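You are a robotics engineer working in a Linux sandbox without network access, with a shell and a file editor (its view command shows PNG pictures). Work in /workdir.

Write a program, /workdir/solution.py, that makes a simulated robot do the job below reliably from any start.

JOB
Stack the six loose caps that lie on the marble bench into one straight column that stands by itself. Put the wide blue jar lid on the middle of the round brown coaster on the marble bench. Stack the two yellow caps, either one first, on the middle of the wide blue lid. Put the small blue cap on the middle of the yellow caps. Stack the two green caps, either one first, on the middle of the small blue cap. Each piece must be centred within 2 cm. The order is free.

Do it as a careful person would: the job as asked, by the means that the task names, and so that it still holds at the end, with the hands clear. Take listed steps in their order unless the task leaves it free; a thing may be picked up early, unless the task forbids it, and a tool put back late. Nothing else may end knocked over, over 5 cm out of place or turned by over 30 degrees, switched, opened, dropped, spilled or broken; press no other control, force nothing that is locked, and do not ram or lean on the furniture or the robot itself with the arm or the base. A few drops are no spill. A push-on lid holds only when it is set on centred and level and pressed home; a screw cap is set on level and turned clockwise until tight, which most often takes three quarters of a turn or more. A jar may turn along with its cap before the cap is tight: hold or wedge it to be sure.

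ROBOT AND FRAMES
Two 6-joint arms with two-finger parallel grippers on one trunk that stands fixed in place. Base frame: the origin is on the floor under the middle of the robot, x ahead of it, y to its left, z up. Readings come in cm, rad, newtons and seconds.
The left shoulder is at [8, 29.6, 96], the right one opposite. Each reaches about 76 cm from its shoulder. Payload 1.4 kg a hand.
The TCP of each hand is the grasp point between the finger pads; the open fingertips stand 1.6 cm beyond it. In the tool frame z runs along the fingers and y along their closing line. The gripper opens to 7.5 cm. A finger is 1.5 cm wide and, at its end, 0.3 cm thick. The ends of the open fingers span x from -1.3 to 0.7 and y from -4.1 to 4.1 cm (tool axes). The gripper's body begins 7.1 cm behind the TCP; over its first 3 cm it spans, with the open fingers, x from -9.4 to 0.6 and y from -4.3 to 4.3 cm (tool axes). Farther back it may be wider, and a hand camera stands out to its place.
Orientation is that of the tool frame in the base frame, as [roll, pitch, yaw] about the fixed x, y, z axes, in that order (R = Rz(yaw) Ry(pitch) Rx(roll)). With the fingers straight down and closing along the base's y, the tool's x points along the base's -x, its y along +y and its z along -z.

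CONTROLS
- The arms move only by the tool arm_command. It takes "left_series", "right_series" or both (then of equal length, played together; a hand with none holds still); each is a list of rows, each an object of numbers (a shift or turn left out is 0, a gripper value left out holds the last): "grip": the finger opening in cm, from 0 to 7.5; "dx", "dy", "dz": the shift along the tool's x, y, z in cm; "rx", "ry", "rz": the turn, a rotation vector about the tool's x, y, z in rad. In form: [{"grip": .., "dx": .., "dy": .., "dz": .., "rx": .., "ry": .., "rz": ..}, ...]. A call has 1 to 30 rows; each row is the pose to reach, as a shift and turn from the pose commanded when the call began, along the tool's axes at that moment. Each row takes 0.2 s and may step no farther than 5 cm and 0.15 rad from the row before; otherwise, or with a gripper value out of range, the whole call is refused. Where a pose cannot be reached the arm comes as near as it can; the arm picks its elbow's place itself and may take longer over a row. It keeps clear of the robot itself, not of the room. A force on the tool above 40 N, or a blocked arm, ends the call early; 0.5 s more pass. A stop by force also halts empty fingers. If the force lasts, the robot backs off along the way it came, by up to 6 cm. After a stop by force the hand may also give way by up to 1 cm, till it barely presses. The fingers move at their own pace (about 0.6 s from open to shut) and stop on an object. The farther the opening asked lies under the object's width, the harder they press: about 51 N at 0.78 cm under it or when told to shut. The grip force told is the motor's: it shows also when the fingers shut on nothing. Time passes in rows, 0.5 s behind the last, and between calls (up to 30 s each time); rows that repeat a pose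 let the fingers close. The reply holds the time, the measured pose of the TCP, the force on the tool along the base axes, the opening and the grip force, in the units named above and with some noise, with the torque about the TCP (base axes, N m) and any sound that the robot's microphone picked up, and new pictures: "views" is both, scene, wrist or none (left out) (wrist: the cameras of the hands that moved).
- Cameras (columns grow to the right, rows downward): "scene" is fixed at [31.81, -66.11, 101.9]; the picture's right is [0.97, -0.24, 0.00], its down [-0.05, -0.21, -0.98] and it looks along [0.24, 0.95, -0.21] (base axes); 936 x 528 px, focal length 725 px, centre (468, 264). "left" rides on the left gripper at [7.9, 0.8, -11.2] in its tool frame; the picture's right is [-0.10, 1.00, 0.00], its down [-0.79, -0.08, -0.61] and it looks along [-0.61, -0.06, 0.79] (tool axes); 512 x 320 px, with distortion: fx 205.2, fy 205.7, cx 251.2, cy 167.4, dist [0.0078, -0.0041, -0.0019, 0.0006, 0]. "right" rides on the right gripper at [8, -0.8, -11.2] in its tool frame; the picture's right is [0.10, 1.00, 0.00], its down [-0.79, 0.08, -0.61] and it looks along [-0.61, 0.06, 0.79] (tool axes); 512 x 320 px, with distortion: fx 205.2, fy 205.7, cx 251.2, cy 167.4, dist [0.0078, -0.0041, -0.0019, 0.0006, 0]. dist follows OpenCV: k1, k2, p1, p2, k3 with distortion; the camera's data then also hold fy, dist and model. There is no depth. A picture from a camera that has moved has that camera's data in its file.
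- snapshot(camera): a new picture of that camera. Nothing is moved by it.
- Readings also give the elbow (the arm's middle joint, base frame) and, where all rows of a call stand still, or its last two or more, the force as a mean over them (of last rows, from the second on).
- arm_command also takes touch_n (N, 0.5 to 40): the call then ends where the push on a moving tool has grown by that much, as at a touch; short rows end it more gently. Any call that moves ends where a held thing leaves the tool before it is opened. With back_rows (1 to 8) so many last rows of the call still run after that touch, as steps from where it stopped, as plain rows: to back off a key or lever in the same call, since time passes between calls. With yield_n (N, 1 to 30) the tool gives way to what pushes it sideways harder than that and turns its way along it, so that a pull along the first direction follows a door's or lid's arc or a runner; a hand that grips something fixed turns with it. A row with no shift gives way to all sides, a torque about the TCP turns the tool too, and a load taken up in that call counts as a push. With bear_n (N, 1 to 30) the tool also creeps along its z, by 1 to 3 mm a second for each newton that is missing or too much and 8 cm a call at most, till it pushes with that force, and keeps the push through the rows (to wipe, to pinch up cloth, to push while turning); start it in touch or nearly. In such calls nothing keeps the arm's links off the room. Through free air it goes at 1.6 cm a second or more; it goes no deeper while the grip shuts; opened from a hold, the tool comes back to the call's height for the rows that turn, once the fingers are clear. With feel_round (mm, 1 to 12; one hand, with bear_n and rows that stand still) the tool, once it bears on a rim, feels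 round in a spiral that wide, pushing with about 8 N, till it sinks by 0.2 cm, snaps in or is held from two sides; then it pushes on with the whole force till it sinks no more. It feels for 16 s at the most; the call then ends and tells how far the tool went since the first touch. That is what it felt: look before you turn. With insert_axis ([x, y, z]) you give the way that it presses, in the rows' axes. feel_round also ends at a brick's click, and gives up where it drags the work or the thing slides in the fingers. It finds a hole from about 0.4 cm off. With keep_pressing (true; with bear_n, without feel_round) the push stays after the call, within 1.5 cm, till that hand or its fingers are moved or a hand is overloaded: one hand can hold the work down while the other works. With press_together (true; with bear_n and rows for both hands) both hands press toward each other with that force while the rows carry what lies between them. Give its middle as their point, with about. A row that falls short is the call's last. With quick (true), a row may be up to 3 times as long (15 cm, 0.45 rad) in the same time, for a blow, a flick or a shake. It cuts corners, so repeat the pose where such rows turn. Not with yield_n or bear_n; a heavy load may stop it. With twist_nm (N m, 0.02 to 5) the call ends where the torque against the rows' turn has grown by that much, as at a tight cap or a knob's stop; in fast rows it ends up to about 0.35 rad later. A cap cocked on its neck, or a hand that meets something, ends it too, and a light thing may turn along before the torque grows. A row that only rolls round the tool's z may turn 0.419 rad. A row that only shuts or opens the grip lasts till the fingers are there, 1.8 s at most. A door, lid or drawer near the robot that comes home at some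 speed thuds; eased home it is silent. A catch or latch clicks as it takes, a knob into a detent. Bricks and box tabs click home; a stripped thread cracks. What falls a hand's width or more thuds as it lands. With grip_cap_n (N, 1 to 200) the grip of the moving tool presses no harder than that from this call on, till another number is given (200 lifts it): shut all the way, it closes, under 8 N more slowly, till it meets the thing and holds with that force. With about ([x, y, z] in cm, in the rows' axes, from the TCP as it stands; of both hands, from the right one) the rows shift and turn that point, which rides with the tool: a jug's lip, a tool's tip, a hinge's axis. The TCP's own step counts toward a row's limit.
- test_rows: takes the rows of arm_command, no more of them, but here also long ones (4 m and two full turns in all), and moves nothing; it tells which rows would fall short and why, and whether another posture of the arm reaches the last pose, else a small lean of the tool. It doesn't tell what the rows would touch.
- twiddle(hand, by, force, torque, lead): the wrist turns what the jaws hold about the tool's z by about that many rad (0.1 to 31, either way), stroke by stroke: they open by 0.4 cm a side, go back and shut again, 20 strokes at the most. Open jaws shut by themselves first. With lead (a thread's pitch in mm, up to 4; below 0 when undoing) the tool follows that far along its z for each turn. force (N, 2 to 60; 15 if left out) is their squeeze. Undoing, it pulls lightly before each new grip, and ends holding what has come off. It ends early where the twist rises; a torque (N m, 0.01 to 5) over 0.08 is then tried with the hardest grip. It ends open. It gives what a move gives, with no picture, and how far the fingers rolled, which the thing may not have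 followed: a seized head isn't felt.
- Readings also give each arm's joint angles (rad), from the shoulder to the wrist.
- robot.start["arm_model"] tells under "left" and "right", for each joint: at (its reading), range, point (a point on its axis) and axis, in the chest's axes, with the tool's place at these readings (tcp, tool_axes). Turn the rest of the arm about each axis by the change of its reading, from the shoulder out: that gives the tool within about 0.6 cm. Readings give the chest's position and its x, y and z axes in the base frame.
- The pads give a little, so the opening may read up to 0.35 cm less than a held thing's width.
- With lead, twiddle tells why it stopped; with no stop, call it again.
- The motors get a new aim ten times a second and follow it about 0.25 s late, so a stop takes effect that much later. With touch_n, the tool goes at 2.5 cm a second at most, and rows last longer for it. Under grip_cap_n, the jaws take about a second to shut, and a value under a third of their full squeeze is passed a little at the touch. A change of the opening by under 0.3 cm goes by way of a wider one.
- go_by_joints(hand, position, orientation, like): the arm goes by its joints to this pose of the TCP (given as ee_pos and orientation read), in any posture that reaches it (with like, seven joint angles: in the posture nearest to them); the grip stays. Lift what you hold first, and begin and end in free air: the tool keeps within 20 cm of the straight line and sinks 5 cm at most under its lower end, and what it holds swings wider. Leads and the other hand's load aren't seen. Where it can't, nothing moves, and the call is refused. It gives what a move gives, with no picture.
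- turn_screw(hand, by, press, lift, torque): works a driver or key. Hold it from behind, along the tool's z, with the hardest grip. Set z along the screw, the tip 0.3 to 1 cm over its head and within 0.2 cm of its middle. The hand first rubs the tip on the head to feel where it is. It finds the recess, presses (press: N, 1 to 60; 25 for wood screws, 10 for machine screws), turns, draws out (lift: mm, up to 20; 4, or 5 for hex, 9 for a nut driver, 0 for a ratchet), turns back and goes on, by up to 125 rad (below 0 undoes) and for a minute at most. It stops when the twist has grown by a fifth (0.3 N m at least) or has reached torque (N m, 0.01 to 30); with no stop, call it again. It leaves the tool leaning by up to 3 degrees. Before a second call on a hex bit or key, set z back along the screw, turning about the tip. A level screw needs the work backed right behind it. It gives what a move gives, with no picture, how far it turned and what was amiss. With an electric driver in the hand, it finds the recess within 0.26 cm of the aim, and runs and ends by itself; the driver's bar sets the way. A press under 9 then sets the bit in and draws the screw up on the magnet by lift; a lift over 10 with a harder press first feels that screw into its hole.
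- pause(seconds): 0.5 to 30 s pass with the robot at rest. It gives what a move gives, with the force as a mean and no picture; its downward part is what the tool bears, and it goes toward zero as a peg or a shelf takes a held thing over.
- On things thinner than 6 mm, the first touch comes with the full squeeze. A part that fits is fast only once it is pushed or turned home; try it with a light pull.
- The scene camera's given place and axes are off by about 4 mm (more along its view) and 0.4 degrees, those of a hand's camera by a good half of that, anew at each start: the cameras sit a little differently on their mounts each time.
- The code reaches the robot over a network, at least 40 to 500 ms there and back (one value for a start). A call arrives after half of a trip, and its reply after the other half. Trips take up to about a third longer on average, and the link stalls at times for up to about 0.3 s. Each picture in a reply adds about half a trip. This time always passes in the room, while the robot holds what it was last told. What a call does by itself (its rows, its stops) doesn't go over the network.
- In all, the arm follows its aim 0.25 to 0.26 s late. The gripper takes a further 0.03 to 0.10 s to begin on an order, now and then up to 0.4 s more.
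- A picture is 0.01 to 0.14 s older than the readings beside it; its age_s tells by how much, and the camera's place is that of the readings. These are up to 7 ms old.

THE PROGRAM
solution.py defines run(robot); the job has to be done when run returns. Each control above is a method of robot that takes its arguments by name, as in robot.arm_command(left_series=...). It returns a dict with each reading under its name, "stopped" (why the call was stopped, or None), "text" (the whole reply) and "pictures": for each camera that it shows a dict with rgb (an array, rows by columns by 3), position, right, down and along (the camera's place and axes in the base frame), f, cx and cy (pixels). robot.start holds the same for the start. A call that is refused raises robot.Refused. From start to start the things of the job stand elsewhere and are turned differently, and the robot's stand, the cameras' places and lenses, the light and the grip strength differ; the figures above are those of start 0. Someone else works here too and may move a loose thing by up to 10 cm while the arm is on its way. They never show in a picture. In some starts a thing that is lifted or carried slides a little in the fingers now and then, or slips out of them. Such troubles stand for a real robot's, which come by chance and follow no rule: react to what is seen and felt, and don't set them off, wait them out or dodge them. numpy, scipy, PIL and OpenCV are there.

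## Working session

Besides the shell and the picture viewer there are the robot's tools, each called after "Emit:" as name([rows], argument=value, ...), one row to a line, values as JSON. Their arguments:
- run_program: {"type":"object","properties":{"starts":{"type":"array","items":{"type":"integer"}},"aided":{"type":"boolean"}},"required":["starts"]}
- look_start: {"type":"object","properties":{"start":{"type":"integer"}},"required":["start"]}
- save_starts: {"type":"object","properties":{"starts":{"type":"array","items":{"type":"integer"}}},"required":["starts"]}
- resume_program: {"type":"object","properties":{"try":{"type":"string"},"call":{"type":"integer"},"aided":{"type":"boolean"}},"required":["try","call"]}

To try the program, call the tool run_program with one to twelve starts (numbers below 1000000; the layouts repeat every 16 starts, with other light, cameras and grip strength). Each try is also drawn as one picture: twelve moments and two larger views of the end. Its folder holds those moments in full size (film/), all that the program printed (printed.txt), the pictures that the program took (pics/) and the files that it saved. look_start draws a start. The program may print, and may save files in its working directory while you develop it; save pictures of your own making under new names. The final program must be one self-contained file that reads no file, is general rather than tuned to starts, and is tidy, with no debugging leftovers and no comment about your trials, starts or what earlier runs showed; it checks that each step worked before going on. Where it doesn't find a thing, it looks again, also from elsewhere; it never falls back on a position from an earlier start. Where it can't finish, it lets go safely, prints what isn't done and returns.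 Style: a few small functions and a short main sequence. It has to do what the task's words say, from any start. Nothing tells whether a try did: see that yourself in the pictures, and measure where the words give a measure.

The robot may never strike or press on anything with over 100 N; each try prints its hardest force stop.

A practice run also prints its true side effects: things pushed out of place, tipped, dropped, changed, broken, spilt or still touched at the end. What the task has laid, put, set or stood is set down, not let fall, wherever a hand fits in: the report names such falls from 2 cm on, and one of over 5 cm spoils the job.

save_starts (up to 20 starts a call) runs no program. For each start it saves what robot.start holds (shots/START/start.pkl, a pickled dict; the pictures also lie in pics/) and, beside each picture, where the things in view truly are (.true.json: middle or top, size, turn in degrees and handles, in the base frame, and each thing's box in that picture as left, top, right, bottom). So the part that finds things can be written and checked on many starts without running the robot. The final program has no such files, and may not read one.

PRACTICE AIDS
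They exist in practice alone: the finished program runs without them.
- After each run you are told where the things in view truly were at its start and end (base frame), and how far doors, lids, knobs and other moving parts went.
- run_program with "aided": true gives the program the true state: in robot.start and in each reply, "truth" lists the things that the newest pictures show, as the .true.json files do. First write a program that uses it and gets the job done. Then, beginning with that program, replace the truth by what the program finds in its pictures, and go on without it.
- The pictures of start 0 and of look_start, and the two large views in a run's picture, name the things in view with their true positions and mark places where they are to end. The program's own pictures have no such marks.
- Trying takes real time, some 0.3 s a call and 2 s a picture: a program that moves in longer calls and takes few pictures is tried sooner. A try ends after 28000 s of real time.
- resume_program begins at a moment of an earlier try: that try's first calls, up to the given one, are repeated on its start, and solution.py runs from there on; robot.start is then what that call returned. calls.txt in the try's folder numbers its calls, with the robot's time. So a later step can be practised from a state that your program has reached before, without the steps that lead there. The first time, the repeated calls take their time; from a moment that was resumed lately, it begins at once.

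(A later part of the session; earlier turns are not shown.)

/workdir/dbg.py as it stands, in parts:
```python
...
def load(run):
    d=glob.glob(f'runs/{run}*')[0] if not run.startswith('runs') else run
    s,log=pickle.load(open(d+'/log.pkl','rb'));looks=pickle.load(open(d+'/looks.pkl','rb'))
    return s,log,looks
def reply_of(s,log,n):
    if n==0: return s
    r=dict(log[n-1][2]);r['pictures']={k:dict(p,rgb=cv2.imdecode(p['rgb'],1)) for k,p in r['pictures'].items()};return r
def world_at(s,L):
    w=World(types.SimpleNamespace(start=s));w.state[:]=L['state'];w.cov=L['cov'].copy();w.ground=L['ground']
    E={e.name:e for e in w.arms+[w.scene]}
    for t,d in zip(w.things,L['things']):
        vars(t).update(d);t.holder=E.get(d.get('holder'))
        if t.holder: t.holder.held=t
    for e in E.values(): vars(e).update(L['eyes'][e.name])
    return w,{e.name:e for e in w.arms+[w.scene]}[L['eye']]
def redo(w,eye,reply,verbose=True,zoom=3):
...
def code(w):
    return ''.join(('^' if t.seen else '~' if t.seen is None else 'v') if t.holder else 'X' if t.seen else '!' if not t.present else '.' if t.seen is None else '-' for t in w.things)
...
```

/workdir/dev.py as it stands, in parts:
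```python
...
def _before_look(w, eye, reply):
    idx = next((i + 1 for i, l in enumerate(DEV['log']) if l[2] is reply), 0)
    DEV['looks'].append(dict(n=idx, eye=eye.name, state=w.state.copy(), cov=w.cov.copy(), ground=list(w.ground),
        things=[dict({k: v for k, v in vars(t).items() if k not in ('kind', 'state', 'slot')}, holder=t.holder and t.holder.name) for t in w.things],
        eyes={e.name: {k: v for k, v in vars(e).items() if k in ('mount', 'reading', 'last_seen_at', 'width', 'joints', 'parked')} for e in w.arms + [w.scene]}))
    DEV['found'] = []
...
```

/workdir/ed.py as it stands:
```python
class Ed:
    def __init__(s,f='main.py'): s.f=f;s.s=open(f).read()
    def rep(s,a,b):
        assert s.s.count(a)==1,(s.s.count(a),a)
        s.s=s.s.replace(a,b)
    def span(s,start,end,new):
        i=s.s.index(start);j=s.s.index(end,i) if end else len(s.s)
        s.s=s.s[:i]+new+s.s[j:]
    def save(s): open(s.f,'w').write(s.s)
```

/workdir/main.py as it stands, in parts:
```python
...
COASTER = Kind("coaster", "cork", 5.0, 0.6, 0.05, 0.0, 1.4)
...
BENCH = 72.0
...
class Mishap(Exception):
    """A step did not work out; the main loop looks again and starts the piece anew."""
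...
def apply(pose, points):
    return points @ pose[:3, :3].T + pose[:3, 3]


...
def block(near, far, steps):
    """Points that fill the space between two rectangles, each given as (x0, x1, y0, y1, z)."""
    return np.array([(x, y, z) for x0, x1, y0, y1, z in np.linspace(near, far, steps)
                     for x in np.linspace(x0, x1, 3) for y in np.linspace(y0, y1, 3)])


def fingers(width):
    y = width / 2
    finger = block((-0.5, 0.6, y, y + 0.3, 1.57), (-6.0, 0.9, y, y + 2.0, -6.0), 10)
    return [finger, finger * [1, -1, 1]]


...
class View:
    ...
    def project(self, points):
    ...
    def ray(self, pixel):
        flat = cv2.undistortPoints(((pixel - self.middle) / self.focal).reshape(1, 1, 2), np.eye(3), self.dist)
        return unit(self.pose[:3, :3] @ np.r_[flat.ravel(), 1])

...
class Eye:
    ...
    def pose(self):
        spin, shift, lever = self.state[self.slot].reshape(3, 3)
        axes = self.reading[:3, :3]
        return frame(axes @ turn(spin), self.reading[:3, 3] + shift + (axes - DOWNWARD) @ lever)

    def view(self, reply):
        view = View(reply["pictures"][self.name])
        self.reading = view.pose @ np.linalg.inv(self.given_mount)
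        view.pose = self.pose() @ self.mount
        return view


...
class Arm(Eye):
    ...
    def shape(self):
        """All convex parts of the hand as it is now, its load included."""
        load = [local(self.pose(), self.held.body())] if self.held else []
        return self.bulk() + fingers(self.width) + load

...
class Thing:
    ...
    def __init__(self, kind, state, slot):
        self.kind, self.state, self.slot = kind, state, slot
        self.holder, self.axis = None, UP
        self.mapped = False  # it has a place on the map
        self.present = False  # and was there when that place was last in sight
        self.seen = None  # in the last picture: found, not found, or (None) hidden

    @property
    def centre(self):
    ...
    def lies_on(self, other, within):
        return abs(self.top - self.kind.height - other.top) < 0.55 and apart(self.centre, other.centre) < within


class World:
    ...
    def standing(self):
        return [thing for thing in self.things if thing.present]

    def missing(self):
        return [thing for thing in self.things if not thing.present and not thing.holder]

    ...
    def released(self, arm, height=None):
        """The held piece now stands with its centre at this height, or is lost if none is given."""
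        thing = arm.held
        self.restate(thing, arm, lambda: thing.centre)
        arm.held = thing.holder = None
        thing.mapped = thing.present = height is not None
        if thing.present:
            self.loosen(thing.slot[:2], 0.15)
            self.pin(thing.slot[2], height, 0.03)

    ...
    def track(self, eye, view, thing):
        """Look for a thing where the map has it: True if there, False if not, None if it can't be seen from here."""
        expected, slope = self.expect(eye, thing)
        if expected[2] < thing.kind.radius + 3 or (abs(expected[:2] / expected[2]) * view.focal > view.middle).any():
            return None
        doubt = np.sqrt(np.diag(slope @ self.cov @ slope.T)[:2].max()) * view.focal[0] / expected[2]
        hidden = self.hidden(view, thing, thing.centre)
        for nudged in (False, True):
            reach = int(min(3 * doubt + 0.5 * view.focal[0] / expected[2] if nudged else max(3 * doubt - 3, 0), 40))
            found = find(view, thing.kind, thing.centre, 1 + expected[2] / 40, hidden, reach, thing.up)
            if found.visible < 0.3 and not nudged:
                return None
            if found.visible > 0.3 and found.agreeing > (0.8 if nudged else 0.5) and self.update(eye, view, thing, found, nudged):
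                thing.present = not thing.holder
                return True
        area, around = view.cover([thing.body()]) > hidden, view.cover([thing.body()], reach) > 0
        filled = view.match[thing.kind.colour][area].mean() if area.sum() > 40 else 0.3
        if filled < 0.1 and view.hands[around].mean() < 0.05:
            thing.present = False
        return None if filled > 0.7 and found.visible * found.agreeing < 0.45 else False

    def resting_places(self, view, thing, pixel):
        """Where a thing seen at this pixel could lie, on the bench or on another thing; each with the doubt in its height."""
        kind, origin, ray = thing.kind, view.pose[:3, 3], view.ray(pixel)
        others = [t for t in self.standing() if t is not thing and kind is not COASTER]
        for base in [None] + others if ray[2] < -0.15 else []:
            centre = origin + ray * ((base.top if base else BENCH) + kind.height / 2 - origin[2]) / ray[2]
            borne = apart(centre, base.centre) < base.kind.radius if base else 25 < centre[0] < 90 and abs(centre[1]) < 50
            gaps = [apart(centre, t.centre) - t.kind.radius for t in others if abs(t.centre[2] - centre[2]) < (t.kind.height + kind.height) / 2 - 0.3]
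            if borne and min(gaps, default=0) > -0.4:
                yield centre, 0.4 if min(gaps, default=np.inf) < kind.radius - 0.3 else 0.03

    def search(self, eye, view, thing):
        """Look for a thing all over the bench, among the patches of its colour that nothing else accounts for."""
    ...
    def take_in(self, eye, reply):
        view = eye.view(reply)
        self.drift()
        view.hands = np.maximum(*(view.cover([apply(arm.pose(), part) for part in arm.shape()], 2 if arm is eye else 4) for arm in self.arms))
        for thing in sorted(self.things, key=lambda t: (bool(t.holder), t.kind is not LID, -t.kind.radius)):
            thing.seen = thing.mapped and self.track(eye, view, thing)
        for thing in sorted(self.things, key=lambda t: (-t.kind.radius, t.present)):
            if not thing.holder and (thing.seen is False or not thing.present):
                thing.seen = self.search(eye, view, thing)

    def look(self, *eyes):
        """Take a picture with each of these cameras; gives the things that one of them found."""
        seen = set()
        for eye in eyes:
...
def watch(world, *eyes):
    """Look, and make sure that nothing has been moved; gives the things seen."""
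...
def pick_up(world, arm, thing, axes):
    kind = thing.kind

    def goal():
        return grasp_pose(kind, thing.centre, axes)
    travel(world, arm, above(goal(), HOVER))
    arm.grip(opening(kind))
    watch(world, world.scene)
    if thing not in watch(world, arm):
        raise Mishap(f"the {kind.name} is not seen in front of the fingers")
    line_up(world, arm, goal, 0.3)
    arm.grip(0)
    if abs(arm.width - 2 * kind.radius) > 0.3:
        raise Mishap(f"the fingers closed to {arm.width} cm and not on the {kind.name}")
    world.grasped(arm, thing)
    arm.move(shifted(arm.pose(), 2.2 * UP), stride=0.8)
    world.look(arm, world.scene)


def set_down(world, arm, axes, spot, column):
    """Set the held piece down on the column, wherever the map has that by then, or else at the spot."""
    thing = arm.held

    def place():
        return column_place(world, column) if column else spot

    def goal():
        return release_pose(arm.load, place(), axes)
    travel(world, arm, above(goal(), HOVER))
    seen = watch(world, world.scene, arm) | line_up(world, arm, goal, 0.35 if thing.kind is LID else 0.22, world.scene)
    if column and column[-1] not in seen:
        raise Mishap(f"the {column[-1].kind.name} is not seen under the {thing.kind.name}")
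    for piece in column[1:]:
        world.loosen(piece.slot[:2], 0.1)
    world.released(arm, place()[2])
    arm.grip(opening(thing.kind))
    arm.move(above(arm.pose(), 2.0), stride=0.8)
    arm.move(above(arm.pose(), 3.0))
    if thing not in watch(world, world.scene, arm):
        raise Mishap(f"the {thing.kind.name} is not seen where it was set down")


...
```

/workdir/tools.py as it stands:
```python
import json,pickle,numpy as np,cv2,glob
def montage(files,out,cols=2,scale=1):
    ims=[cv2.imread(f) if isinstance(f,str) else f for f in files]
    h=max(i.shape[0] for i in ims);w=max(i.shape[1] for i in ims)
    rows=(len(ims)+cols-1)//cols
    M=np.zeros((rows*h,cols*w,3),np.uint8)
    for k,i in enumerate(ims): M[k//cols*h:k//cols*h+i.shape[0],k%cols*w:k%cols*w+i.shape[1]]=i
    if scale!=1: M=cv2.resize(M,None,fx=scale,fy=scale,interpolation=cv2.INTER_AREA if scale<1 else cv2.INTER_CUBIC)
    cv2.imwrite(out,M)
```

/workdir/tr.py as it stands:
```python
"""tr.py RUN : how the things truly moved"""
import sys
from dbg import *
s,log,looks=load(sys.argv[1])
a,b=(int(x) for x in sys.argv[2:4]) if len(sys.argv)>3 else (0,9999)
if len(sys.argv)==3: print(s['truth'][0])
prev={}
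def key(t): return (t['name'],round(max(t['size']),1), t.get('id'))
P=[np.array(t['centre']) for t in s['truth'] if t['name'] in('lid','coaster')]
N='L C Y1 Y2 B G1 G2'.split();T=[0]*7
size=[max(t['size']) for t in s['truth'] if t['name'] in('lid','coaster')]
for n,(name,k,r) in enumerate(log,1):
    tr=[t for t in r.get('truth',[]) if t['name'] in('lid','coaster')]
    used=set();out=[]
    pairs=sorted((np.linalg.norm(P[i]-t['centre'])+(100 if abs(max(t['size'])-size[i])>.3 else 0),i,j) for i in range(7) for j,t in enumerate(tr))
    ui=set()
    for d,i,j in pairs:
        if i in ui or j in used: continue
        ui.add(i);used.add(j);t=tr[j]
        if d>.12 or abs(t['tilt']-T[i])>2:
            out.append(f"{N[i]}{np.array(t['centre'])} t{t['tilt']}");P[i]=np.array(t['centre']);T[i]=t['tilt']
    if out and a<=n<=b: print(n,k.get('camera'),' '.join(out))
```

Emit:
run_program(starts=[43,45,49,50,51,52,53,54], aided=true)

```text
start 43: the program ran to its end; ended at 245 s after 238 calls; force stops 0; side effects: none; picture: runs/016_start43/film.png
truly, at the start (base frame, cm): lid middle [43.0, 10.0, 73.3], turned -90.0 degrees; coaster middle [53.1, -3.4, 72.3], turned 125.0 degrees; lid middle [55.0, 10.0, 72.6], turned -90.0 degrees; lid middle [40.0, -1.0, 72.6], turned -90.0 degrees; lid middle [55.0, -20.0, 72.6], turned -90.0 degrees; lid middle [40.0, -12.0, 72.5], turned -90.0 degrees; lid middle [45.0, -20.0, 72.5], turned -90.0 degrees; steel flask middle [82.6, 7.5, 86.6], turned -87.0 degrees
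truly, at the end (base frame, cm): lid middle [53.1, -3.4, 73.9], turned -110.0 degrees; coaster middle [53.1, -3.4, 72.3], turned 125.0 degrees; lid middle [53.2, -3.6, 77.1], turned -104.0 degrees; lid middle [52.9, -3.5, 75.8], turned -101.0 degrees; lid middle [52.9, -3.6, 78.4], turned -72.0 degrees; lid middle [52.9, -3.6, 79.6], turned -89.0 degrees; lid middle [52.9, -3.6, 80.7], turned -75.0 degrees
truly, parts that move: top chest drawer slides from 0 (shut) to 343 (open) mm: 0 at the start, 0 to 0 on the way, 0 at the end; left low cupboard door turns from 0 (shut) to 108 (open) degrees: 0 at the start, 0 to 0 on the way, 0 at the end
the yellow cap has slipped out of the fingers; looking again
The six caps stand in one column on the coaster.

start 45: the program ran to its end; ended at 220 s after 239 calls; force stops 0; side effects: none; picture: runs/016_start45/film.png
truly, at the start (base frame, cm): lid middle [48.0, 20.0, 73.3], turned -90.0 degrees; coaster middle [60.6, 0.3, 72.3], turned -173.0 degrees; lid middle [60.0, 20.0, 72.6], turned -90.0 degrees; lid middle [45.0, 9.0, 72.6], turned -90.0 degrees; lid middle [60.0, -10.0, 72.6], turned -90.0 degrees; lid middle [45.0, -2.0, 72.5], turned -90.0 degrees; lid middle [50.0, -10.0, 72.5], turned -90.0 degrees
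truly, at the end (base frame, cm): lid middle [60.6, 0.3, 73.9], turned -105.0 degrees; coaster middle [60.6, 0.3, 72.3], turned -173.0 degrees; lid middle [60.5, 0.2, 77.1], turned -108.0 degrees; lid middle [60.6, 0.3, 75.8], turned -90.0 degrees; lid middle [60.6, 0.3, 78.4], turned -81.0 degrees; lid middle [60.6, 0.4, 80.7], turned -79.0 degrees; lid middle [60.6, 0.3, 79.6], turned -75.0 degrees
truly, parts that move: top chest drawer slides from 0 (shut) to 343 (open) mm: 0 at the start, 0 to 0 on the way, 0 at the end; middle chest drawer slides from 0 (shut) to 343 (open) mm: 0 at the start, 0 to 0 on the way, 0 at the end; left low cupboard door turns from 0 (shut) to 108 (open) degrees: 0 at the start, 0 to 0 on the way, 0 at the end
the yellow cap has slipped out of the fingers; looking again
The six caps stand in one column on the coaster.

start 49: the program ran to its end; ended at 307 s after 262 calls; force stops 0; side effects: none; picture: runs/016_start49/film.png
truly, at the start (base frame, cm): lid middle [53.0, 20.0, 73.3], turned -90.0 degrees; coaster middle [69.7, 7.5, 72.3], turned 129.0 degrees; lid middle [65.0, 20.0, 72.6], turned -90.0 degrees; lid middle [50.0, 9.0, 72.6], turned -90.0 degrees; lid middle [65.0, -10.0, 72.6], turned -90.0 degrees; lid middle [50.0, -2.0, 72.5], turned -90.0 degrees; lid middle [55.0, -10.0, 72.5], turned -90.0 degrees
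truly, at the end (base frame, cm): lid middle [69.7, 7.5, 73.9], turned -98.0 degrees; coaster middle [69.7, 7.5, 72.3], turned 129.0 degrees; lid middle [69.8, 7.3, 75.8], turned -100.0 degrees; lid middle [69.9, 7.3, 77.1], turned -83.0 degrees; lid middle [69.9, 7.3, 78.4], turned -72.0 degrees; lid middle [70.0, 7.3, 79.6], turned -68.0 degrees; lid middle [69.9, 7.3, 80.7], turned -70.0 degrees
truly, parts that move: top chest drawer slides from 0 (shut) to 343 (open) mm: 0 at the start, 0 to 0 on the way, 0 at the end; middle chest drawer slides from 0 (shut) to 343 (open) mm: 0 at the start, 0 to 0 on the way, 0 at the end; left low cupboard door turns from 0 (shut) to 108 (open) degrees: 0 at the start, 0 to 0 on the way, 0 at the end
the wide blue lid has slipped out of the fingers; looking again
The six caps stand in one column on the coaster.

start 50: the program ran to its end; ended at 927 s after 600 calls; force stops 0; side effects: none; picture: runs/016_start50/film.png
truly, at the start (base frame, cm): lid middle [48.0, 20.0, 73.3], turned -90.0 degrees; coaster middle [65.7, 4.3, 72.3], turned 162.0 degrees; lid middle [60.0, 20.0, 72.6], turned -90.0 degrees; lid middle [45.0, 9.0, 72.6], turned -90.0 degrees; lid middle [60.0, -10.0, 72.6], turned -90.0 degrees; lid middle [45.0, -2.0, 72.5], turned -90.0 degrees; lid middle [50.0, -10.0, 72.5], turned -90.0 degrees
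truly, at the end (base frame, cm): lid middle [65.5, 4.3, 73.9], turned -100.0 degrees; coaster middle [65.7, 4.3, 72.3], turned 162.0 degrees; lid middle [65.7, 4.1, 75.8], turned -103.0 degrees; lid middle [65.6, 4.1, 77.1], turned -85.0 degrees; lid middle [65.3, 4.2, 78.4], turned -75.0 degrees; lid middle [45.0, -2.0, 72.5], turned -90.0 degrees; lid middle [50.0, -10.0, 72.5], turned -90.0 degrees
truly, parts that move: top chest drawer slides from 0 (shut) to 343 (open) mm: 0 at the start, 0 to 0 on the way, 0 at the end; middle chest drawer slides from 0 (shut) to 343 (open) mm: 0 at the start, 0 to 0 on the way, 0 at the end; left low cupboard door turns from 0 (shut) to 108 (open) degrees: 0 at the start, 0 to 0 on the way, 0 at the end
the yellow cap is not where it was; looking again
the small blue cap has slipped out of the fingers; looking again
no yellow cap is in sight; looking again
no yellow cap is in sight; looking again
no yellow cap is in sight; looking again
no yellow cap is in sight; looking again
no yellow cap is in sight; looking again
no yellow cap is in sight; looking again
no yellow cap is in sight; looking again
no yellow cap is in sight; looking again
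no yellow cap is in sight; looking again
no yellow cap is in sight; looking again
no yellow cap is in sight; looking again
Not stacked: yellow cap, small blue cap, green cap, green cap

start 51: the program ran to its end; ended at 200 s after 230 calls; force stops 0; side effects: none; picture: runs/016_start51/film.png
truly, at the start (base frame, cm): lid middle [48.0, 15.0, 73.3], turned -90.0 degrees; coaster middle [60.4, -2.9, 72.3], turned -153.0 degrees; lid middle [60.0, 15.0, 72.6], turned -90.0 degrees; lid middle [45.0, 4.0, 72.6], turned -90.0 degrees; lid middle [60.0, -15.0, 72.6], turned -90.0 degrees; lid middle [45.0, -7.0, 72.5], turned -90.0 degrees; lid middle [50.0, -15.0, 72.5], turned -90.0 degrees
truly, at the end (base frame, cm): lid middle [60.4, -3.0, 73.9], turned -111.0 degrees; coaster middle [60.4, -2.9, 72.3], turned -153.0 degrees; lid middle [60.5, -3.0, 77.1], turned -106.0 degrees; lid middle [60.5, -3.0, 75.8], turned -104.0 degrees; lid middle [60.7, -2.9, 78.4], turned -79.0 degrees; lid middle [60.7, -3.0, 79.6], turned -94.0 degrees; lid middle [60.6, -3.0, 80.7], turned -83.0 degrees
truly, parts that move: top chest drawer slides from 0 (shut) to 343 (open) mm: 0 at the start, 0 to 0 on the way, 0 at the end
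the wide blue lid has slipped out of the fingers; looking again
The six caps stand in one column on the coaster.

start 52: the program ran to its end; ended at 168 s after 163 calls; force stops 0; side effects: none; picture: runs/016_start52/film.png
truly, at the start (base frame, cm): lid middle [48.0, 15.0, 73.3], turned -90.0 degrees; coaster middle [68.1, 3.7, 72.3], turned -90.0 degrees; lid middle [60.0, 15.0, 72.6], turned -90.0 degrees; lid middle [45.0, 4.0, 72.6], turned -90.0 degrees; lid middle [60.0, -15.0, 72.6], turned -90.0 degrees; lid middle [45.0, -7.0, 72.5], turned -90.0 degrees; lid middle [50.0, -15.0, 72.5], turned -90.0 degrees
truly, at the end (base frame, cm): lid middle [48.0, 15.0, 73.3], turned -90.0 degrees; coaster middle [68.1, 3.7, 72.3], turned -90.0 degrees; lid middle [60.0, 15.0, 72.6], turned -90.0 degrees; lid middle [45.0, 4.0, 72.6], turned -90.0 degrees; lid middle [60.0, -15.0, 72.6], turned -90.0 degrees; lid middle [45.0, -7.0, 72.5], turned -90.0 degrees; lid middle [50.0, -15.0, 72.5], turned -90.0 degrees
truly, parts that move: top chest drawer slides from 0 (shut) to 343 (open) mm: 0 at the start, 0 to 0 on the way, 0 at the end
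the yellow cap is not where it was; looking again
the yellow cap is not where it was; looking again
the yellow cap is not where it was; looking again
the yellow cap is not where it was; looking again
the yellow cap is not where it was; looking again
the yellow cap is not where it was; looking again
the yellow cap is not where it was; looking again
the yellow cap is not where it was; looking again
the yellow cap is not where it was; looking again
the yellow cap is not where it was; looking again
the yellow cap is not where it was; looking again
the yellow cap is not where it was; looking again
the yellow cap is not where it was; looking again
Not stacked: wide blue lid, yellow cap, yellow cap, small blue cap, green cap, green cap

start 53: the program ran to its end; ended at 235 s after 231 calls; force stops 0; side effects: none; picture: runs/016_start53/film.png
truly, at the start (base frame, cm): lid middle [48.0, 15.0, 73.3], turned -90.0 degrees; coaster middle [65.6, -1.1, 72.3], turned -116.0 degrees; lid middle [60.0, 15.0, 72.6], turned -90.0 degrees; lid middle [45.0, 4.0, 72.6], turned -90.0 degrees; lid middle [60.0, -15.0, 72.6], turned -90.0 degrees; lid middle [45.0, -7.0, 72.5], turned -90.0 degrees; lid middle [50.0, -15.0, 72.5], turned -90.0 degrees
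truly, at the end (base frame, cm): lid middle [65.5, -1.2, 73.9], turned -113.0 degrees; coaster middle [65.6, -1.1, 72.3], turned -116.0 degrees; lid middle [65.5, -1.3, 75.8], turned -102.0 degrees; lid middle [65.4, -1.2, 77.1], turned -106.0 degrees; lid middle [65.3, -1.2, 78.4], turned -79.0 degrees; lid middle [65.3, -1.3, 80.7], turned -95.0 degrees; lid middle [65.3, -1.3, 79.6], turned -82.0 degrees
truly, parts that move: top chest drawer slides from 0 (shut) to 343 (open) mm: 0 at the start, 0 to 0 on the way, 0 at the end; left low cupboard door turns from 0 (shut) to 108 (open) degrees: 0 at the start, 0 to 0 on the way, 0 at the end
the wide blue lid has slipped out of the fingers; looking again
The six caps stand in one column on the coaster.

start 54: the program ran to its end; ended at 250 s after 268 calls; force stops 0; side effects: none; picture: runs/016_start54/film.png
truly, at the start (base frame, cm): lid middle [48.0, 15.0, 73.3], turned -90.0 degrees; coaster middle [69.1, -3.6, 72.3], turned -166.0 degrees; lid middle [60.0, 15.0, 72.6], turned -90.0 degrees; lid middle [45.0, 4.0, 72.6], turned -90.0 degrees; lid middle [60.0, -15.0, 72.6], turned -90.0 degrees; lid middle [45.0, -7.0, 72.5], turned -90.0 degrees; lid middle [50.0, -15.0, 72.5], turned -90.0 degrees
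truly, at the end (base frame, cm): lid middle [69.2, -3.6, 73.9], turned -114.0 degrees; coaster middle [69.1, -3.6, 72.3], turned -166.0 degrees; lid middle [69.2, -3.8, 75.8], turned -126.0 degrees; lid middle [69.3, -3.8, 77.1], turned -109.0 degrees; lid middle [69.3, -3.7, 78.4], turned -83.0 degrees; lid middle [69.2, -3.9, 80.7], turned -98.0 degrees; lid middle [69.2, -3.8, 79.6], turned -86.0 degrees
truly, parts that move: top chest drawer slides from 0 (shut) to 343 (open) mm: 0 at the start, 0 to 0 on the way, 0 at the end
the yellow cap has slipped out of the fingers; looking again
The six caps stand in one column on the coaster.
```

```bash
cd /workdir && sed -n 1,42p runs/016_start52/trace.txt | cut -c1-190; echo ......; grep -n -B12 -A14 "^MISHAP" runs/016_start50/trace.txt | cut -c1-190 | sed -n 1,75p
```

```text
  look#0 scene CLY!BGG    found C[67.59  4.58 72.3 ] found L[47.23 16.34 73.3 ] found B[ 59.27 -14.21  72.65] found Y[59.49 16.16 72.65] found G[ 49.12 -14.11  72.55] found G[44.07 -5.93 72.
  look#6 left CLYYBGG [43.74  8.85 90.28]   found Y[44.92  4.08 72.65]
  look#8 left CLYYBGG [43.6   8.85 83.98]   
CAL left [-0.54  6.13 -1.21] [ 0.02  0.25 -0.06  2.41 -0.12 -0.78] mount [  7.71   0.85 -10.97]
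  look#12 right CLYYBGG [42.73 -7.28 90.49]   
  look#14 right CLYYBGG [42.69 -7.58 84.57]   
CAL right [-0.95  4.56 -2.65] [-0.02  0.2  -0.02  1.81 -0.21 -0.69] mount [  8.03  -0.71 -11.27]
PICK #14 t=25.2 wide blue lid [48.11 15.08 73.3 ] left tilt 52 swing 0
    grip#18 7.5 -> 7.49
  look#19 scene CLY!BGG    
MISHAP 19 the yellow cap is not where it was
RECOVER 19
    grip#20 7.5 -> 7.49
  look#23 left CLYYBGG [43.62 16.87 80.7 ]   
  look#24 scene CLY!BGG    
  look#26 scene CLYYBGG    
  look#27 left CLYYBGG [42.71  7.11 91.79]   
MAP 1 C[67.99  3.75 72.29] L[47.97 15.11 73.3 ] Y[59.96 15.07 72.66] Y[44.93  4.15 72.66] B[ 59.86 -14.88  72.65] G[ 49.88 -14.85  72.55] G[44.92 -6.83 72.55]
PICK #27 t=41.8 wide blue lid [47.97 15.11 73.3 ] left tilt 52 swing 0
    grip#29 7.5 -> 7.49
  look#30 scene CLY!BGG    
MISHAP 30 the yellow cap is not where it was
RECOVER 30
    grip#31 7.5 -> 7.49
  look#34 left CLYYBGG [43.06 16.74 80.43]   
  look#35 scene CLY!BGG    
  look#37 scene CLYYBGG    
  look#38 left CLYYBGG [42.85  7.33 91.81]   
MAP 1 C[67.96  3.77 72.29] L[47.88 15.14 73.3 ] Y[59.89 15.13 72.65] Y[44.85  4.16 72.66] B[ 59.85 -14.89  72.65] G[ 49.87 -14.88  72.55] G[44.87 -6.84 72.55]
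PICK #38 t=52.3 wide blue lid [47.88 15.14 73.3 ] left tilt 49 swing 0
    grip#40 7.5 -> 7.49
  look#41 scene CLY!BGG    
MISHAP 41 the yellow cap is not where it was
RECOVER 41
    grip#42 7.5 -> 7.49
  look#45 left CLYYBGG [43.04 16.48 80.5 ]   
  look#46 scene CLY!BGG    
  look#48 scene CLYYBGG    
  look#49 left CLYYBGG [42.89  7.32 92.09]   
MAP 1 C[67.98  3.77 72.29] L[47.83 15.16 73.3 ] Y[59.84 15.14 72.65] Y[44.79  4.16 72.66] B[ 59.81 -14.89  72.64] G[ 49.82 -14.89  72.56] G[44.82 -6.85 72.55]
PICK #49 t=62.2 wide blue lid [47.83 15.16 73.3 ] left tilt 52 swing 0
    grip#51 7.5 -> 7.49
......
125-  look#143 left CLYY^.. [64.37  4.76 80.97] load [0.38 0.   1.44] pitch 49 est-true [-0.15  0.12  0.04] tilt 1 
126-  look#144 scene CLYY^GG  load [0.37 0.   1.44] pitch 49 est-true [-0.15  0.12  0.06] tilt 1 
127-    mv#145 miss [2. 0. 1.] q3 1.14
128-  look#146 left CLY.^.. [64.54  4.7  79.75] load [0.38 0.   1.45] pitch 49 est-true [-0.19  0.16  0.01] tilt 1 
129-  look#147 scene CLY.^GG  load [0.37 0.   1.46] pitch 49 est-true [-0.18  0.15  0.02] tilt 1 
130-    grip#148 5.5 -> 5.46
131-  look#151 scene CLY.BGG    
132-  look#152 left CLY.B.. [61.53  6.1  84.03]   
133-MAP 5 C[65.53  4.45 72.3 ] L[65.38  4.46 73.88] Y[65.52  4.32 75.88] Y[65.5   4.28 77.16] B[65.34  4.34 78.46] G[49.82 -9.83 72.56] G[44.83 -1.81 72.56]
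134-PICK #152 t=144.1 green cap [49.82 -9.83 72.56] left tilt 43 swing 0
135-    grip#154 5.0 -> 5.07
136-  look#155 scene CLY!bGG    
137:MISHAP 155 the yellow cap is not where it was
138-RECOVER 155
139-    grip#156 5.4 -> 5.46
140-  look#159 left CLY!BG. [46.51 -6.89 79.86]   
141-  look#160 scene CLY!BGG    
142-  look#162 scene CLY!BGG    
143-  look#163 left CL.!.GG [41.55 10.5  92.26]   
144-  look#167 scene CLY!BGG    
145-  look#168 right CLY!BGG [42.95 -3.23 91.96]   
146-  look#172 scene CLY!BGG    
147-  look#173 left CLY!BGG [40.44 20.47 85.72]   
148-  look#177 scene CLY!BGG    
149-  look#178 right CLY!B.. [41.75  5.09 85.93]   
150-  look#182 scene CLY!BGG    
151-  look#183 left CLY!BGG [42.77  0.61 85.8 ]   
--
157-  look#193 scene CLY!BGG    
158-  look#194 left CLY!B.. [62.7   5.47 83.37]   
159-    mv#195 miss [-2.  1. -4.] q3 1.01
160-  look#196 left CLY!B.. [63.57  5.02 82.02]   
161-    mv#197 miss [-2.  1. -1.] q3 0.93
162-  look#198 left CLY!B.. [64.17  4.56 80.68]   
163-    mv#199 miss [-2.  1. -2.] q3 0.89
164-  look#200 left CLY!B.. [64.71  4.48 79.86]   
165-    grip#201 0.0 -> 3.04
166-  look#203 left CLYY^.. [64.74  4.48 81.23] load [0.77 0.01 1.3 ] pitch 44 est-true [-0.26  0.16  0.06] tilt 1 
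167-  look#204 scene CLYY^GG  load [0.78 0.   1.32] pitch 44 est-true [-0.25  0.13  0.03] tilt 1 
168-FAULT slip small blue cap [65.05  4.33 79.73]
169:MISHAP 206 the small blue cap has slipped out of the fingers
170-RECOVER 206
171-    grip#207 5.4 -> 5.43
172-  look#210 left CLY!!.. [63.4   5.   84.05]   
173-  look#211 scene CLY!!GG    
174-  look#213 scene CLY!!GG    
175-  look#214 left CLY!BGG [41.39 10.73 91.97]   found B[74.17  0.53 72.65]
176-  look#218 scene CLY!!GG    
177-  look#219 right CLY!!GG [42.57 -3.36 91.77]   
178-  look#223 scene CLY!!GG    
179-  look#224 left CLY!BGG [39.99 20.6  85.59]   found B[83.32 -4.85 72.65]
180-  look#228 scene CLY!!GG    
181-  look#229 right CLY!!.. [41.71  5.28 85.88]   
182-  look#233 scene CLY!!GG    
183-  look#234 left CLY!!GG [43.02  0.89 85.68]   
184-  look#238 scene CLY!!GG    
185-  look#239 right CLY!!GG [ 41.29 -12.9   85.88]   
186-MAP 3 C[65.45  4.49 72.3 ] L[65.3   4.51 73.88] Y[65.46  4.4  75.89] G[49.75 -9.8  72.56] G[44.77 -1.79 72.56]
187:MISHAP 239 no yellow cap is in sight
188-RECOVER 239
189-    grip#240 7.5 -> 7.49
190-  look#243 right CLY!!GG [ 39.93 -13.55  88.37]   
191-  look#244 scene CLY!!GG    
192-  look#248 scene CLY!!GG    
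193-  look#249 left CLY!BGG [41.39 10.91 92.01]   found B[74.16  0.62 72.65]
194-  look#253 scene CLY!!GG    
195-  look#254 right CLY!!GG [42.39 -3.19 91.8 ]   
196-  look#258 scene CLY!!GG    
197-  look#259 left CLY!BGG [40.16 20.29 85.59]   found B[83.   -4.54 72.65]
198-  look#263 scene CLY!!GG    
199-  look#264 right CLY!!.. [41.41  5.09 85.86]   
200-  look#268 scene CLY!!GG    
201-  look#269 left CLY!!GG [42.85  0.67 85.9 ]   
202-  look#273 scene CL.!!GG    
203-  look#274 right CLY!!GG [ 41.13 -12.8   85.75]   
```

```bash
cd /workdir && cat > dv.py <<'EOF'
"""dv.py RUN:n[:thing] ... : redo logged looks, draw a crop around a thing"""
from dbg import *
T=[]
for a in sys.argv[1:]:
    run,n,*k=a.split(':');n=int(n);k=int(k[0]) if k else 1
    s,log,looks=load(run);L=next(l for l in looks if l['n']==n);w,eye=world_at(s,L);print('look',a,eye.name);c0=w.things[k].centre
    z=6 if eye.name=='scene' else 3
    ims,rec=redo(w,eye,reply_of(s,log,n),zoom=z);print('  ->',code(w));c=np.int32((rec[0][5].project(c0)[0]+.5)*z)
    for im in ims:
        im=cv2.copyMakeBorder(im,400,400,400,400,0);T.append(im[c[1]+220:c[1]+580,c[0]+180:c[0]+620])
montage(T,'v/a.png',2 if len(T)<3 else 4,1 if len(T)<5 else .9)
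EOF
python dv.py 016_start52:19:3 016_start52:26:3 016_start50:151:3 016_start50:155:3 016_start50:160:3 016_start50:211:3 | grep -E "look|yellow|->|small" | cut -c1-140
```

```text
look 016_start52:19:3 scene
    small blue cap guess [ 59.92 -14.87  72.65] fit-guess [-0.32  0.16 -0.35] vis 1.00 agr 0.94 reach 0 depth 1.007
    yellow cap guess [60.1  15.03 72.66] fit-guess [-0.05  0.06 -0.02] vis 1.00 agr 0.86 reach 0 depth 1.001
    yellow cap guess [45.05  4.17 72.65] fit-guess [-0.08 -0.04  0.06] vis 1.00 agr 0.06 reach 0 depth 1.000
    yellow cap guess [45.05  4.17 72.65] fit-guess [-0.06 -0.06  0.09] vis 1.00 agr 0.08 reach 5 depth 1.000
  -> XXX!XXX
look 016_start52:26:3 scene
    small blue cap guess [ 59.89 -14.87  72.65] fit-guess [-0.33  0.16 -0.37] vis 1.00 agr 0.92 reach 0 depth 1.008
    yellow cap guess [60.04 15.06 72.66] fit-guess [ 0.33 -0.4   0.39] vis 1.00 agr 0.77 reach 0 depth 0.992
    yellow cap guess [44.99  4.17 72.65] fit-guess [-0.4   0.27 -0.31] vis 1.00 agr 0.61 reach 0 depth 1.007
  -> XXXXXXX
look 016_start50:151:3 scene
    small blue cap guess [65.32  4.35 78.46] fit-guess [ 0.4   0.36 -0.16] vis 1.00 agr 1.00 reach 1 depth 1.007
    yellow cap guess [65.52  4.33 75.88] fit-guess [-0.84 -0.76  0.37] vis 0.55 agr 1.00 reach 0 depth 0.986
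    yellow cap guess [65.49  4.28 77.16] fit-guess [-0.55 -0.52  0.08] vis 0.09 agr 1.00 reach 0 depth 0.991
  -> XXX.XXX
look 016_start50:155:3 scene
    small blue cap guess [65.34  4.34 78.46] fit-guess [ 0.58  0.52 -0.23] vis 1.00 agr 0.50 reach 0 depth 1.009
    small blue cap guess [65.34  4.34 78.46] fit-guess [ 0.66  0.59 -0.26] vis 1.00 agr 0.48 reach 5 depth 1.011
    yellow cap guess [65.52  4.32 75.88] fit-guess [ 2.46  2.11 -1.09] vis 0.55 agr 0.94 reach 0 depth 1.039
    yellow cap guess [65.5   4.27 77.16] fit-guess [ 0.22  0.14 -0.95] vis 0.48 agr 0.58 reach 0 depth 1.005
    yellow cap guess [65.5   4.27 77.16] fit-guess [ 0.68 -1.05 -0.68] vis 0.48 agr 0.39 reach 7 depth 0.998
    small blue cap guess [80.26 17.03 72.65] fit-guess [-0.97 -0.38  0.18] vis 1.00 agr 0.50 reach 8 depth 0.991
  -> XXX!-XX
look 016_start50:160:3 scene
    small blue cap guess [65.3   4.34 78.46] fit-guess [ 0.35  0.33 -0.14] vis 1.00 agr 1.00 reach 0 depth 1.006
    yellow cap guess [65.51  4.31 75.88] fit-guess [-1.17 -1.02  0.53] vis 0.97 agr 0.71 reach 0 depth 0.981
    yellow cap guess [65.46  4.29 77.16] fit-guess [-0.41 -0.39  0.12] vis 0.09 agr 1.00 reach 0 depth 0.993
  -> XXX!XXX
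look 016_start50:211:3 scene
    yellow cap guess [65.46  4.33 75.89] fit-guess [-1.61 -1.49  0.77] vis 1.00 agr 0.72 reach 0 depth 0.973
    yellow cap guess [65.44  4.26 77.16] fit-guess [-0.06 -0.19 -0.81] vis 0.33 agr 0.71 reach 0 depth 1.000
    yellow cap guess [65.44  4.26 77.16] fit-guess [-0.14 -0.23 -0.77] vis 0.34 agr 0.77 reach 5 depth 0.999
    small blue cap guess [79.68 17.93 72.65] fit-guess [-12.14 -11.27   4.82] vis 1.00 agr 1.00 reach 8 depth 0.839
  -> XXX!!XX
```

View /workdir/v/a.png

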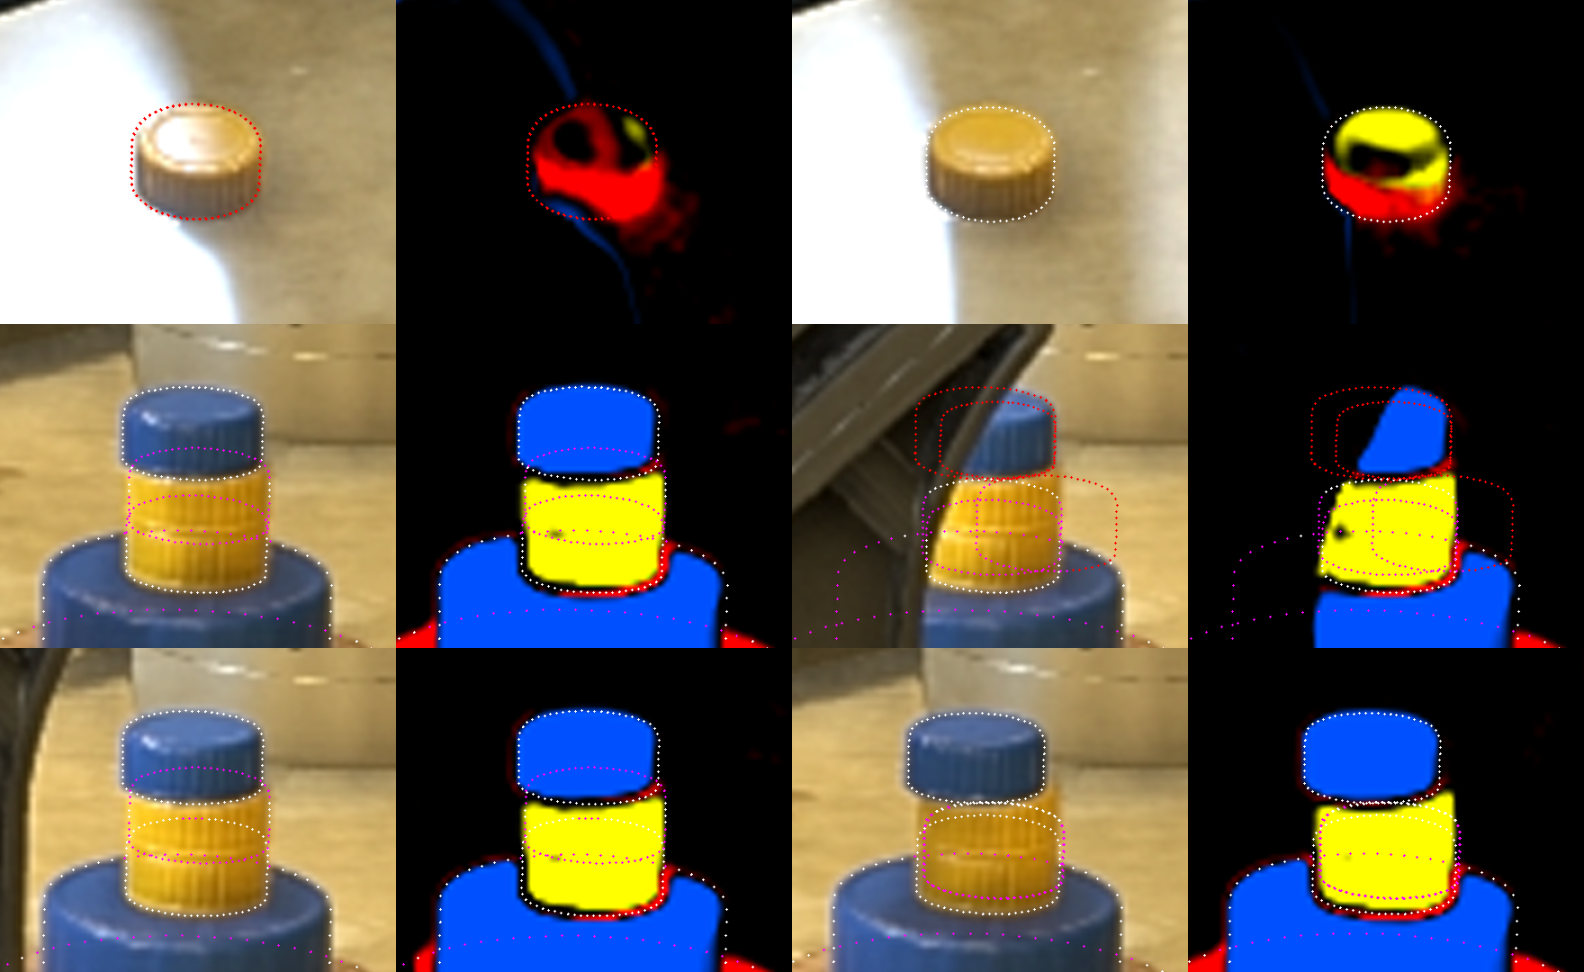

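```bash
cd /workdir && cat > hm.py <<'EOF'
from dbg import *
T=[]
for a in sys.argv[1:]:
    run,n=a.split(':');n=int(n)
    s,log,looks=load(run);L=next(l for l in looks if l['n']>=n and l['eye']=='scene');w,eye=world_at(s,L);v=eye.view(reply_of(s,log,L['n']))
    im=cv2.resize(np.uint8(np.clip((v.rgb[...,::-1]/255)**.6*255,0,255)),None,fx=2,fy=2,interpolation=cv2.INTER_CUBIC)
    arm=min(w.arms,key=lambda a:a.pose()[2,3])
    for p in arm.shape(): cv2.polylines(im,[cv2.convexHull(np.int32((v.project(apply(arm.pose(),p))+.5)*2))],True,(0,0,255),1)
    c=np.int32(v.project(apply(arm.pose(),np.array([-2,0,-7.])))[0]*2);im=cv2.copyMakeBorder(im,500,500,500,500,0);T.append(im[c[1]+200:c[1]+800,c[0]+170:c[0]+830])
montage(T,'v/a.png',3,.8)
EOF
python hm.py 016_start50:155 016_start50:147 016_start52:19 016_start43:120 016_start45:150 016_start54:190
```

```text
(no output)
```

View /workdir/v/a.png

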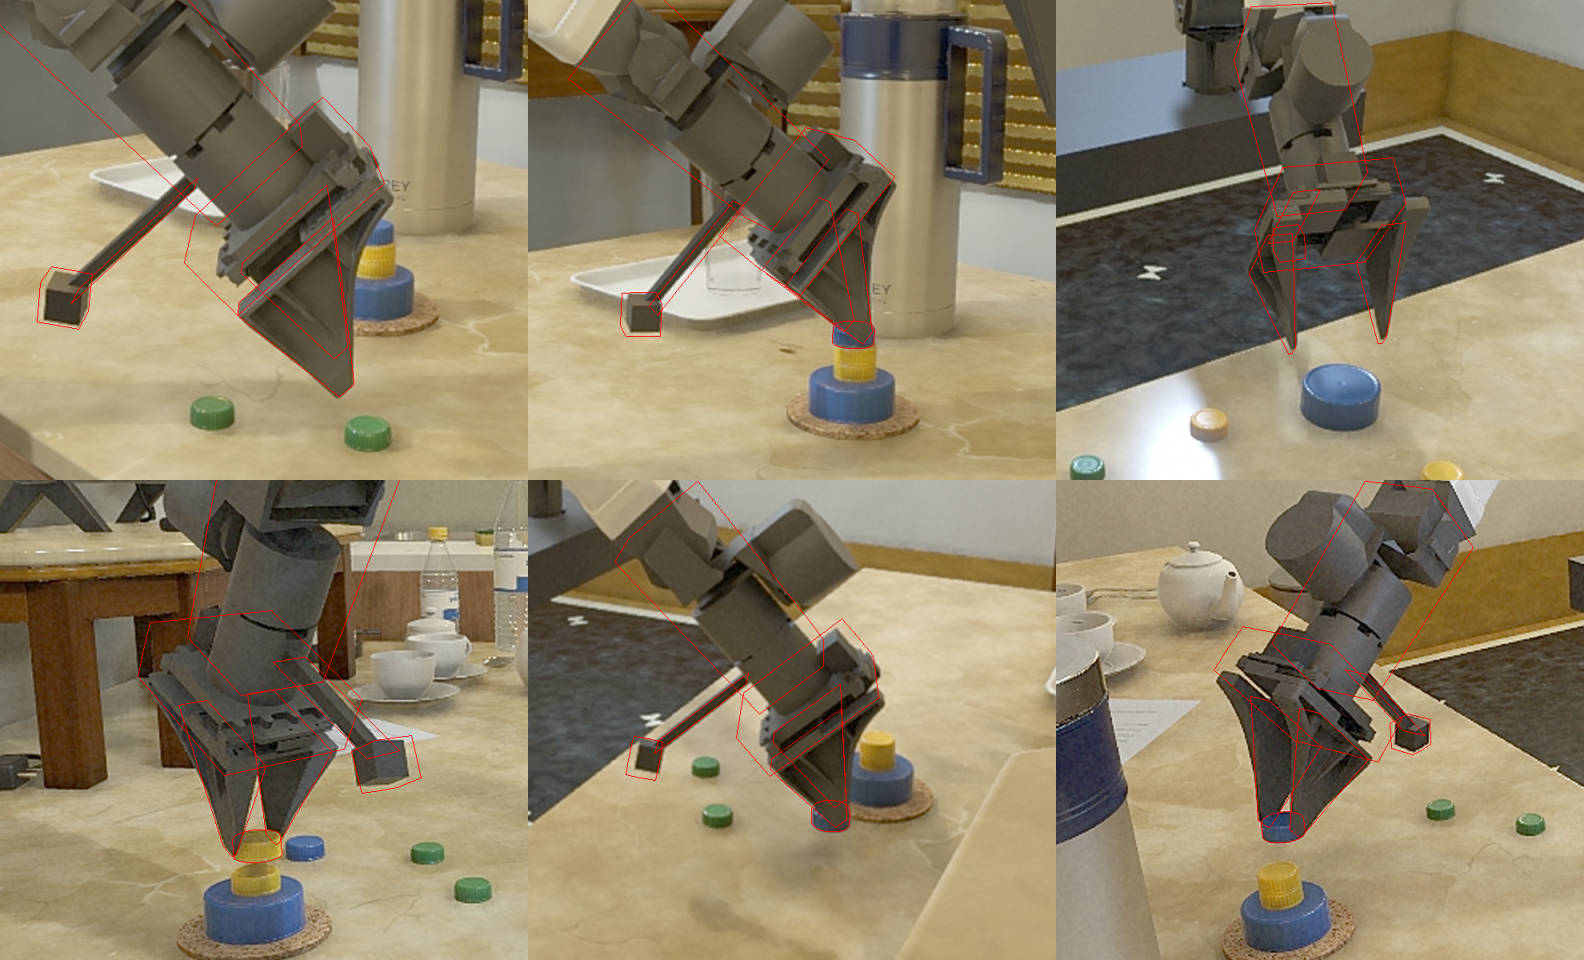

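```bash
cd /workdir && python - <<'EOF'
from ed import Ed
e=Ed()
e.rep('''    finger = block((-0.5, 0.6, y, y + 0.3, 1.57), (-6.0, 0.9, y, y + 2.0, -6.0), 10)
    return [finger, finger * [1, -1, 1]]
''','''    blade = block((-0.5, 0.6, y, y + 0.3, 1.57), (-6.0, 0.9, y, y + 2.0, -6.0), 10)
    root = block((-3.6, 0.8, y, y + 1.2, -2.3), (-9.4, 0.9, y, y + 2.4, -6.8), 3)
    return [part * [1, side, 1] for part in (blade, root) for side in (1, -1)]
''')
e.rep('''        self.seen = None  # in the last picture: found, not found, or (None) hidden
''','''        self.seen = None  # in the last picture: found, not found, or (None) hidden
        self.missed_by = set()  # cameras that have reported it gone; glare must not raise the same alarm twice
''')
e.rep('''        if filled < 0.1 and view.hands[around].mean() < 0.05:
            thing.present = False
''','''        if filled < 0.1 and view.hands[around].mean() < 0.05 and eye.name not in thing.missed_by:
            thing.present = False
            thing.missed_by.add(eye.name)
''')
e.rep('''        thing.mapped = thing.present = height is not None
''','''        thing.mapped = thing.present = height is not None
        thing.missed_by = set()
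''')
e.rep('''        for base in [None] + others if ray[2] < -0.15 else []:
''','''        covered = [t for t in self.missing() if t is not thing and t.mapped and t.top > BENCH + 3 and kind is not COASTER]
        for base in [None] + others + covered if ray[2] < -0.15 else []:
''')
e.rep('''                thing.seen = self.search(eye, view, thing)

''','''                thing.seen = self.search(eye, view, thing)
        for thing in self.missing():
            thing.present = thing.mapped and any(t.seen and t.lies_on(thing, 1) for t in self.standing())

''')
e.span('''    watch(world, world.scene)
    if thing not in watch(world, arm):''','''        raise Mishap(f"the {kind.name} is not seen in front''','''    watch(world, world.scene, arm)
    if not thing.seen:
''')
e.save()
e=Ed('dev.py')
e.rep("holder=t.holder and t.holder.name)","holder=t.holder and t.holder.name, missed_by=set(t.missed_by))")
e.save()
EOF
python hm.py 016_start50:155 016_start52:19 016_start54:190; python replay.py runs/016_start50 runs/016_start52 | cut -c1-900; for r in 43 45 49 51 53 54; do grep FAULT runs/016_start$r/trace.txt; n=$(grep -m1 "MISHAP" runs/016_start$r/trace.txt | cut -d' ' -f2); python tr.py 016_start$r $((n-1)) $((n+5)) | tail -2 | cut -c1-100; done
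```

```text
runs/016_start50 col 5 ["6l:XXXXXXX['wide blue lid[47.97 20.29 73.3 ]']", '26l:XX-XXXX']
runs/016_start52 col 1 ['0s:XXX!XXX', "6l:XXXXXXX['coaster[68.07  3.62 72.3 ]', 'wide blue lid[48.06 15.05 73.3 ]', 'yellow cap[60.08 14.96 72.65]', 'yellow cap[44.92  4.08 72.65]', 'small blue cap[ 59.83 -14.95  72.65]', 'green cap[ 49.83 -14.86  72.55]', 'green cap[44.89 -6.82 72.55]']", '19s:XXX!XXX', "23l:XXXXXXX['yellow cap[45.    4.17 72.65]']", '24s:XXX-XXX', '30s:XXX-XXX', '35s:XXX-XXX', '41s:XXX-XXX', '46s:XXX-XXX', '52s:XXX-XXX', '57s:XXX-XXX', '63s:XXX-XXX']
FAULT slip yellow cap [54.94 10.21 74.72]
93 None Y1[55.  10.1 72.6] t0
FAULT slip yellow cap [45.2   9.22 74.99]
62 None Y2[45.1  8.9 72.6] t0
FAULT slip wide blue lid [53.1  19.86 75.48]
31 None L[52.9 19.9 73.3] t0
FAULT slip wide blue lid [51.02  9.09 75.58]
30 None L[50.5  8.7 73.3] t0
FAULT slip wide blue lid [57.24  4.69 77.05]
30 None L[56.7  5.7 73.3] t0
FAULT slip yellow cap [58.28 14.96 75.11]
70 None Y1[57.9 14.9 72.6] t0
```

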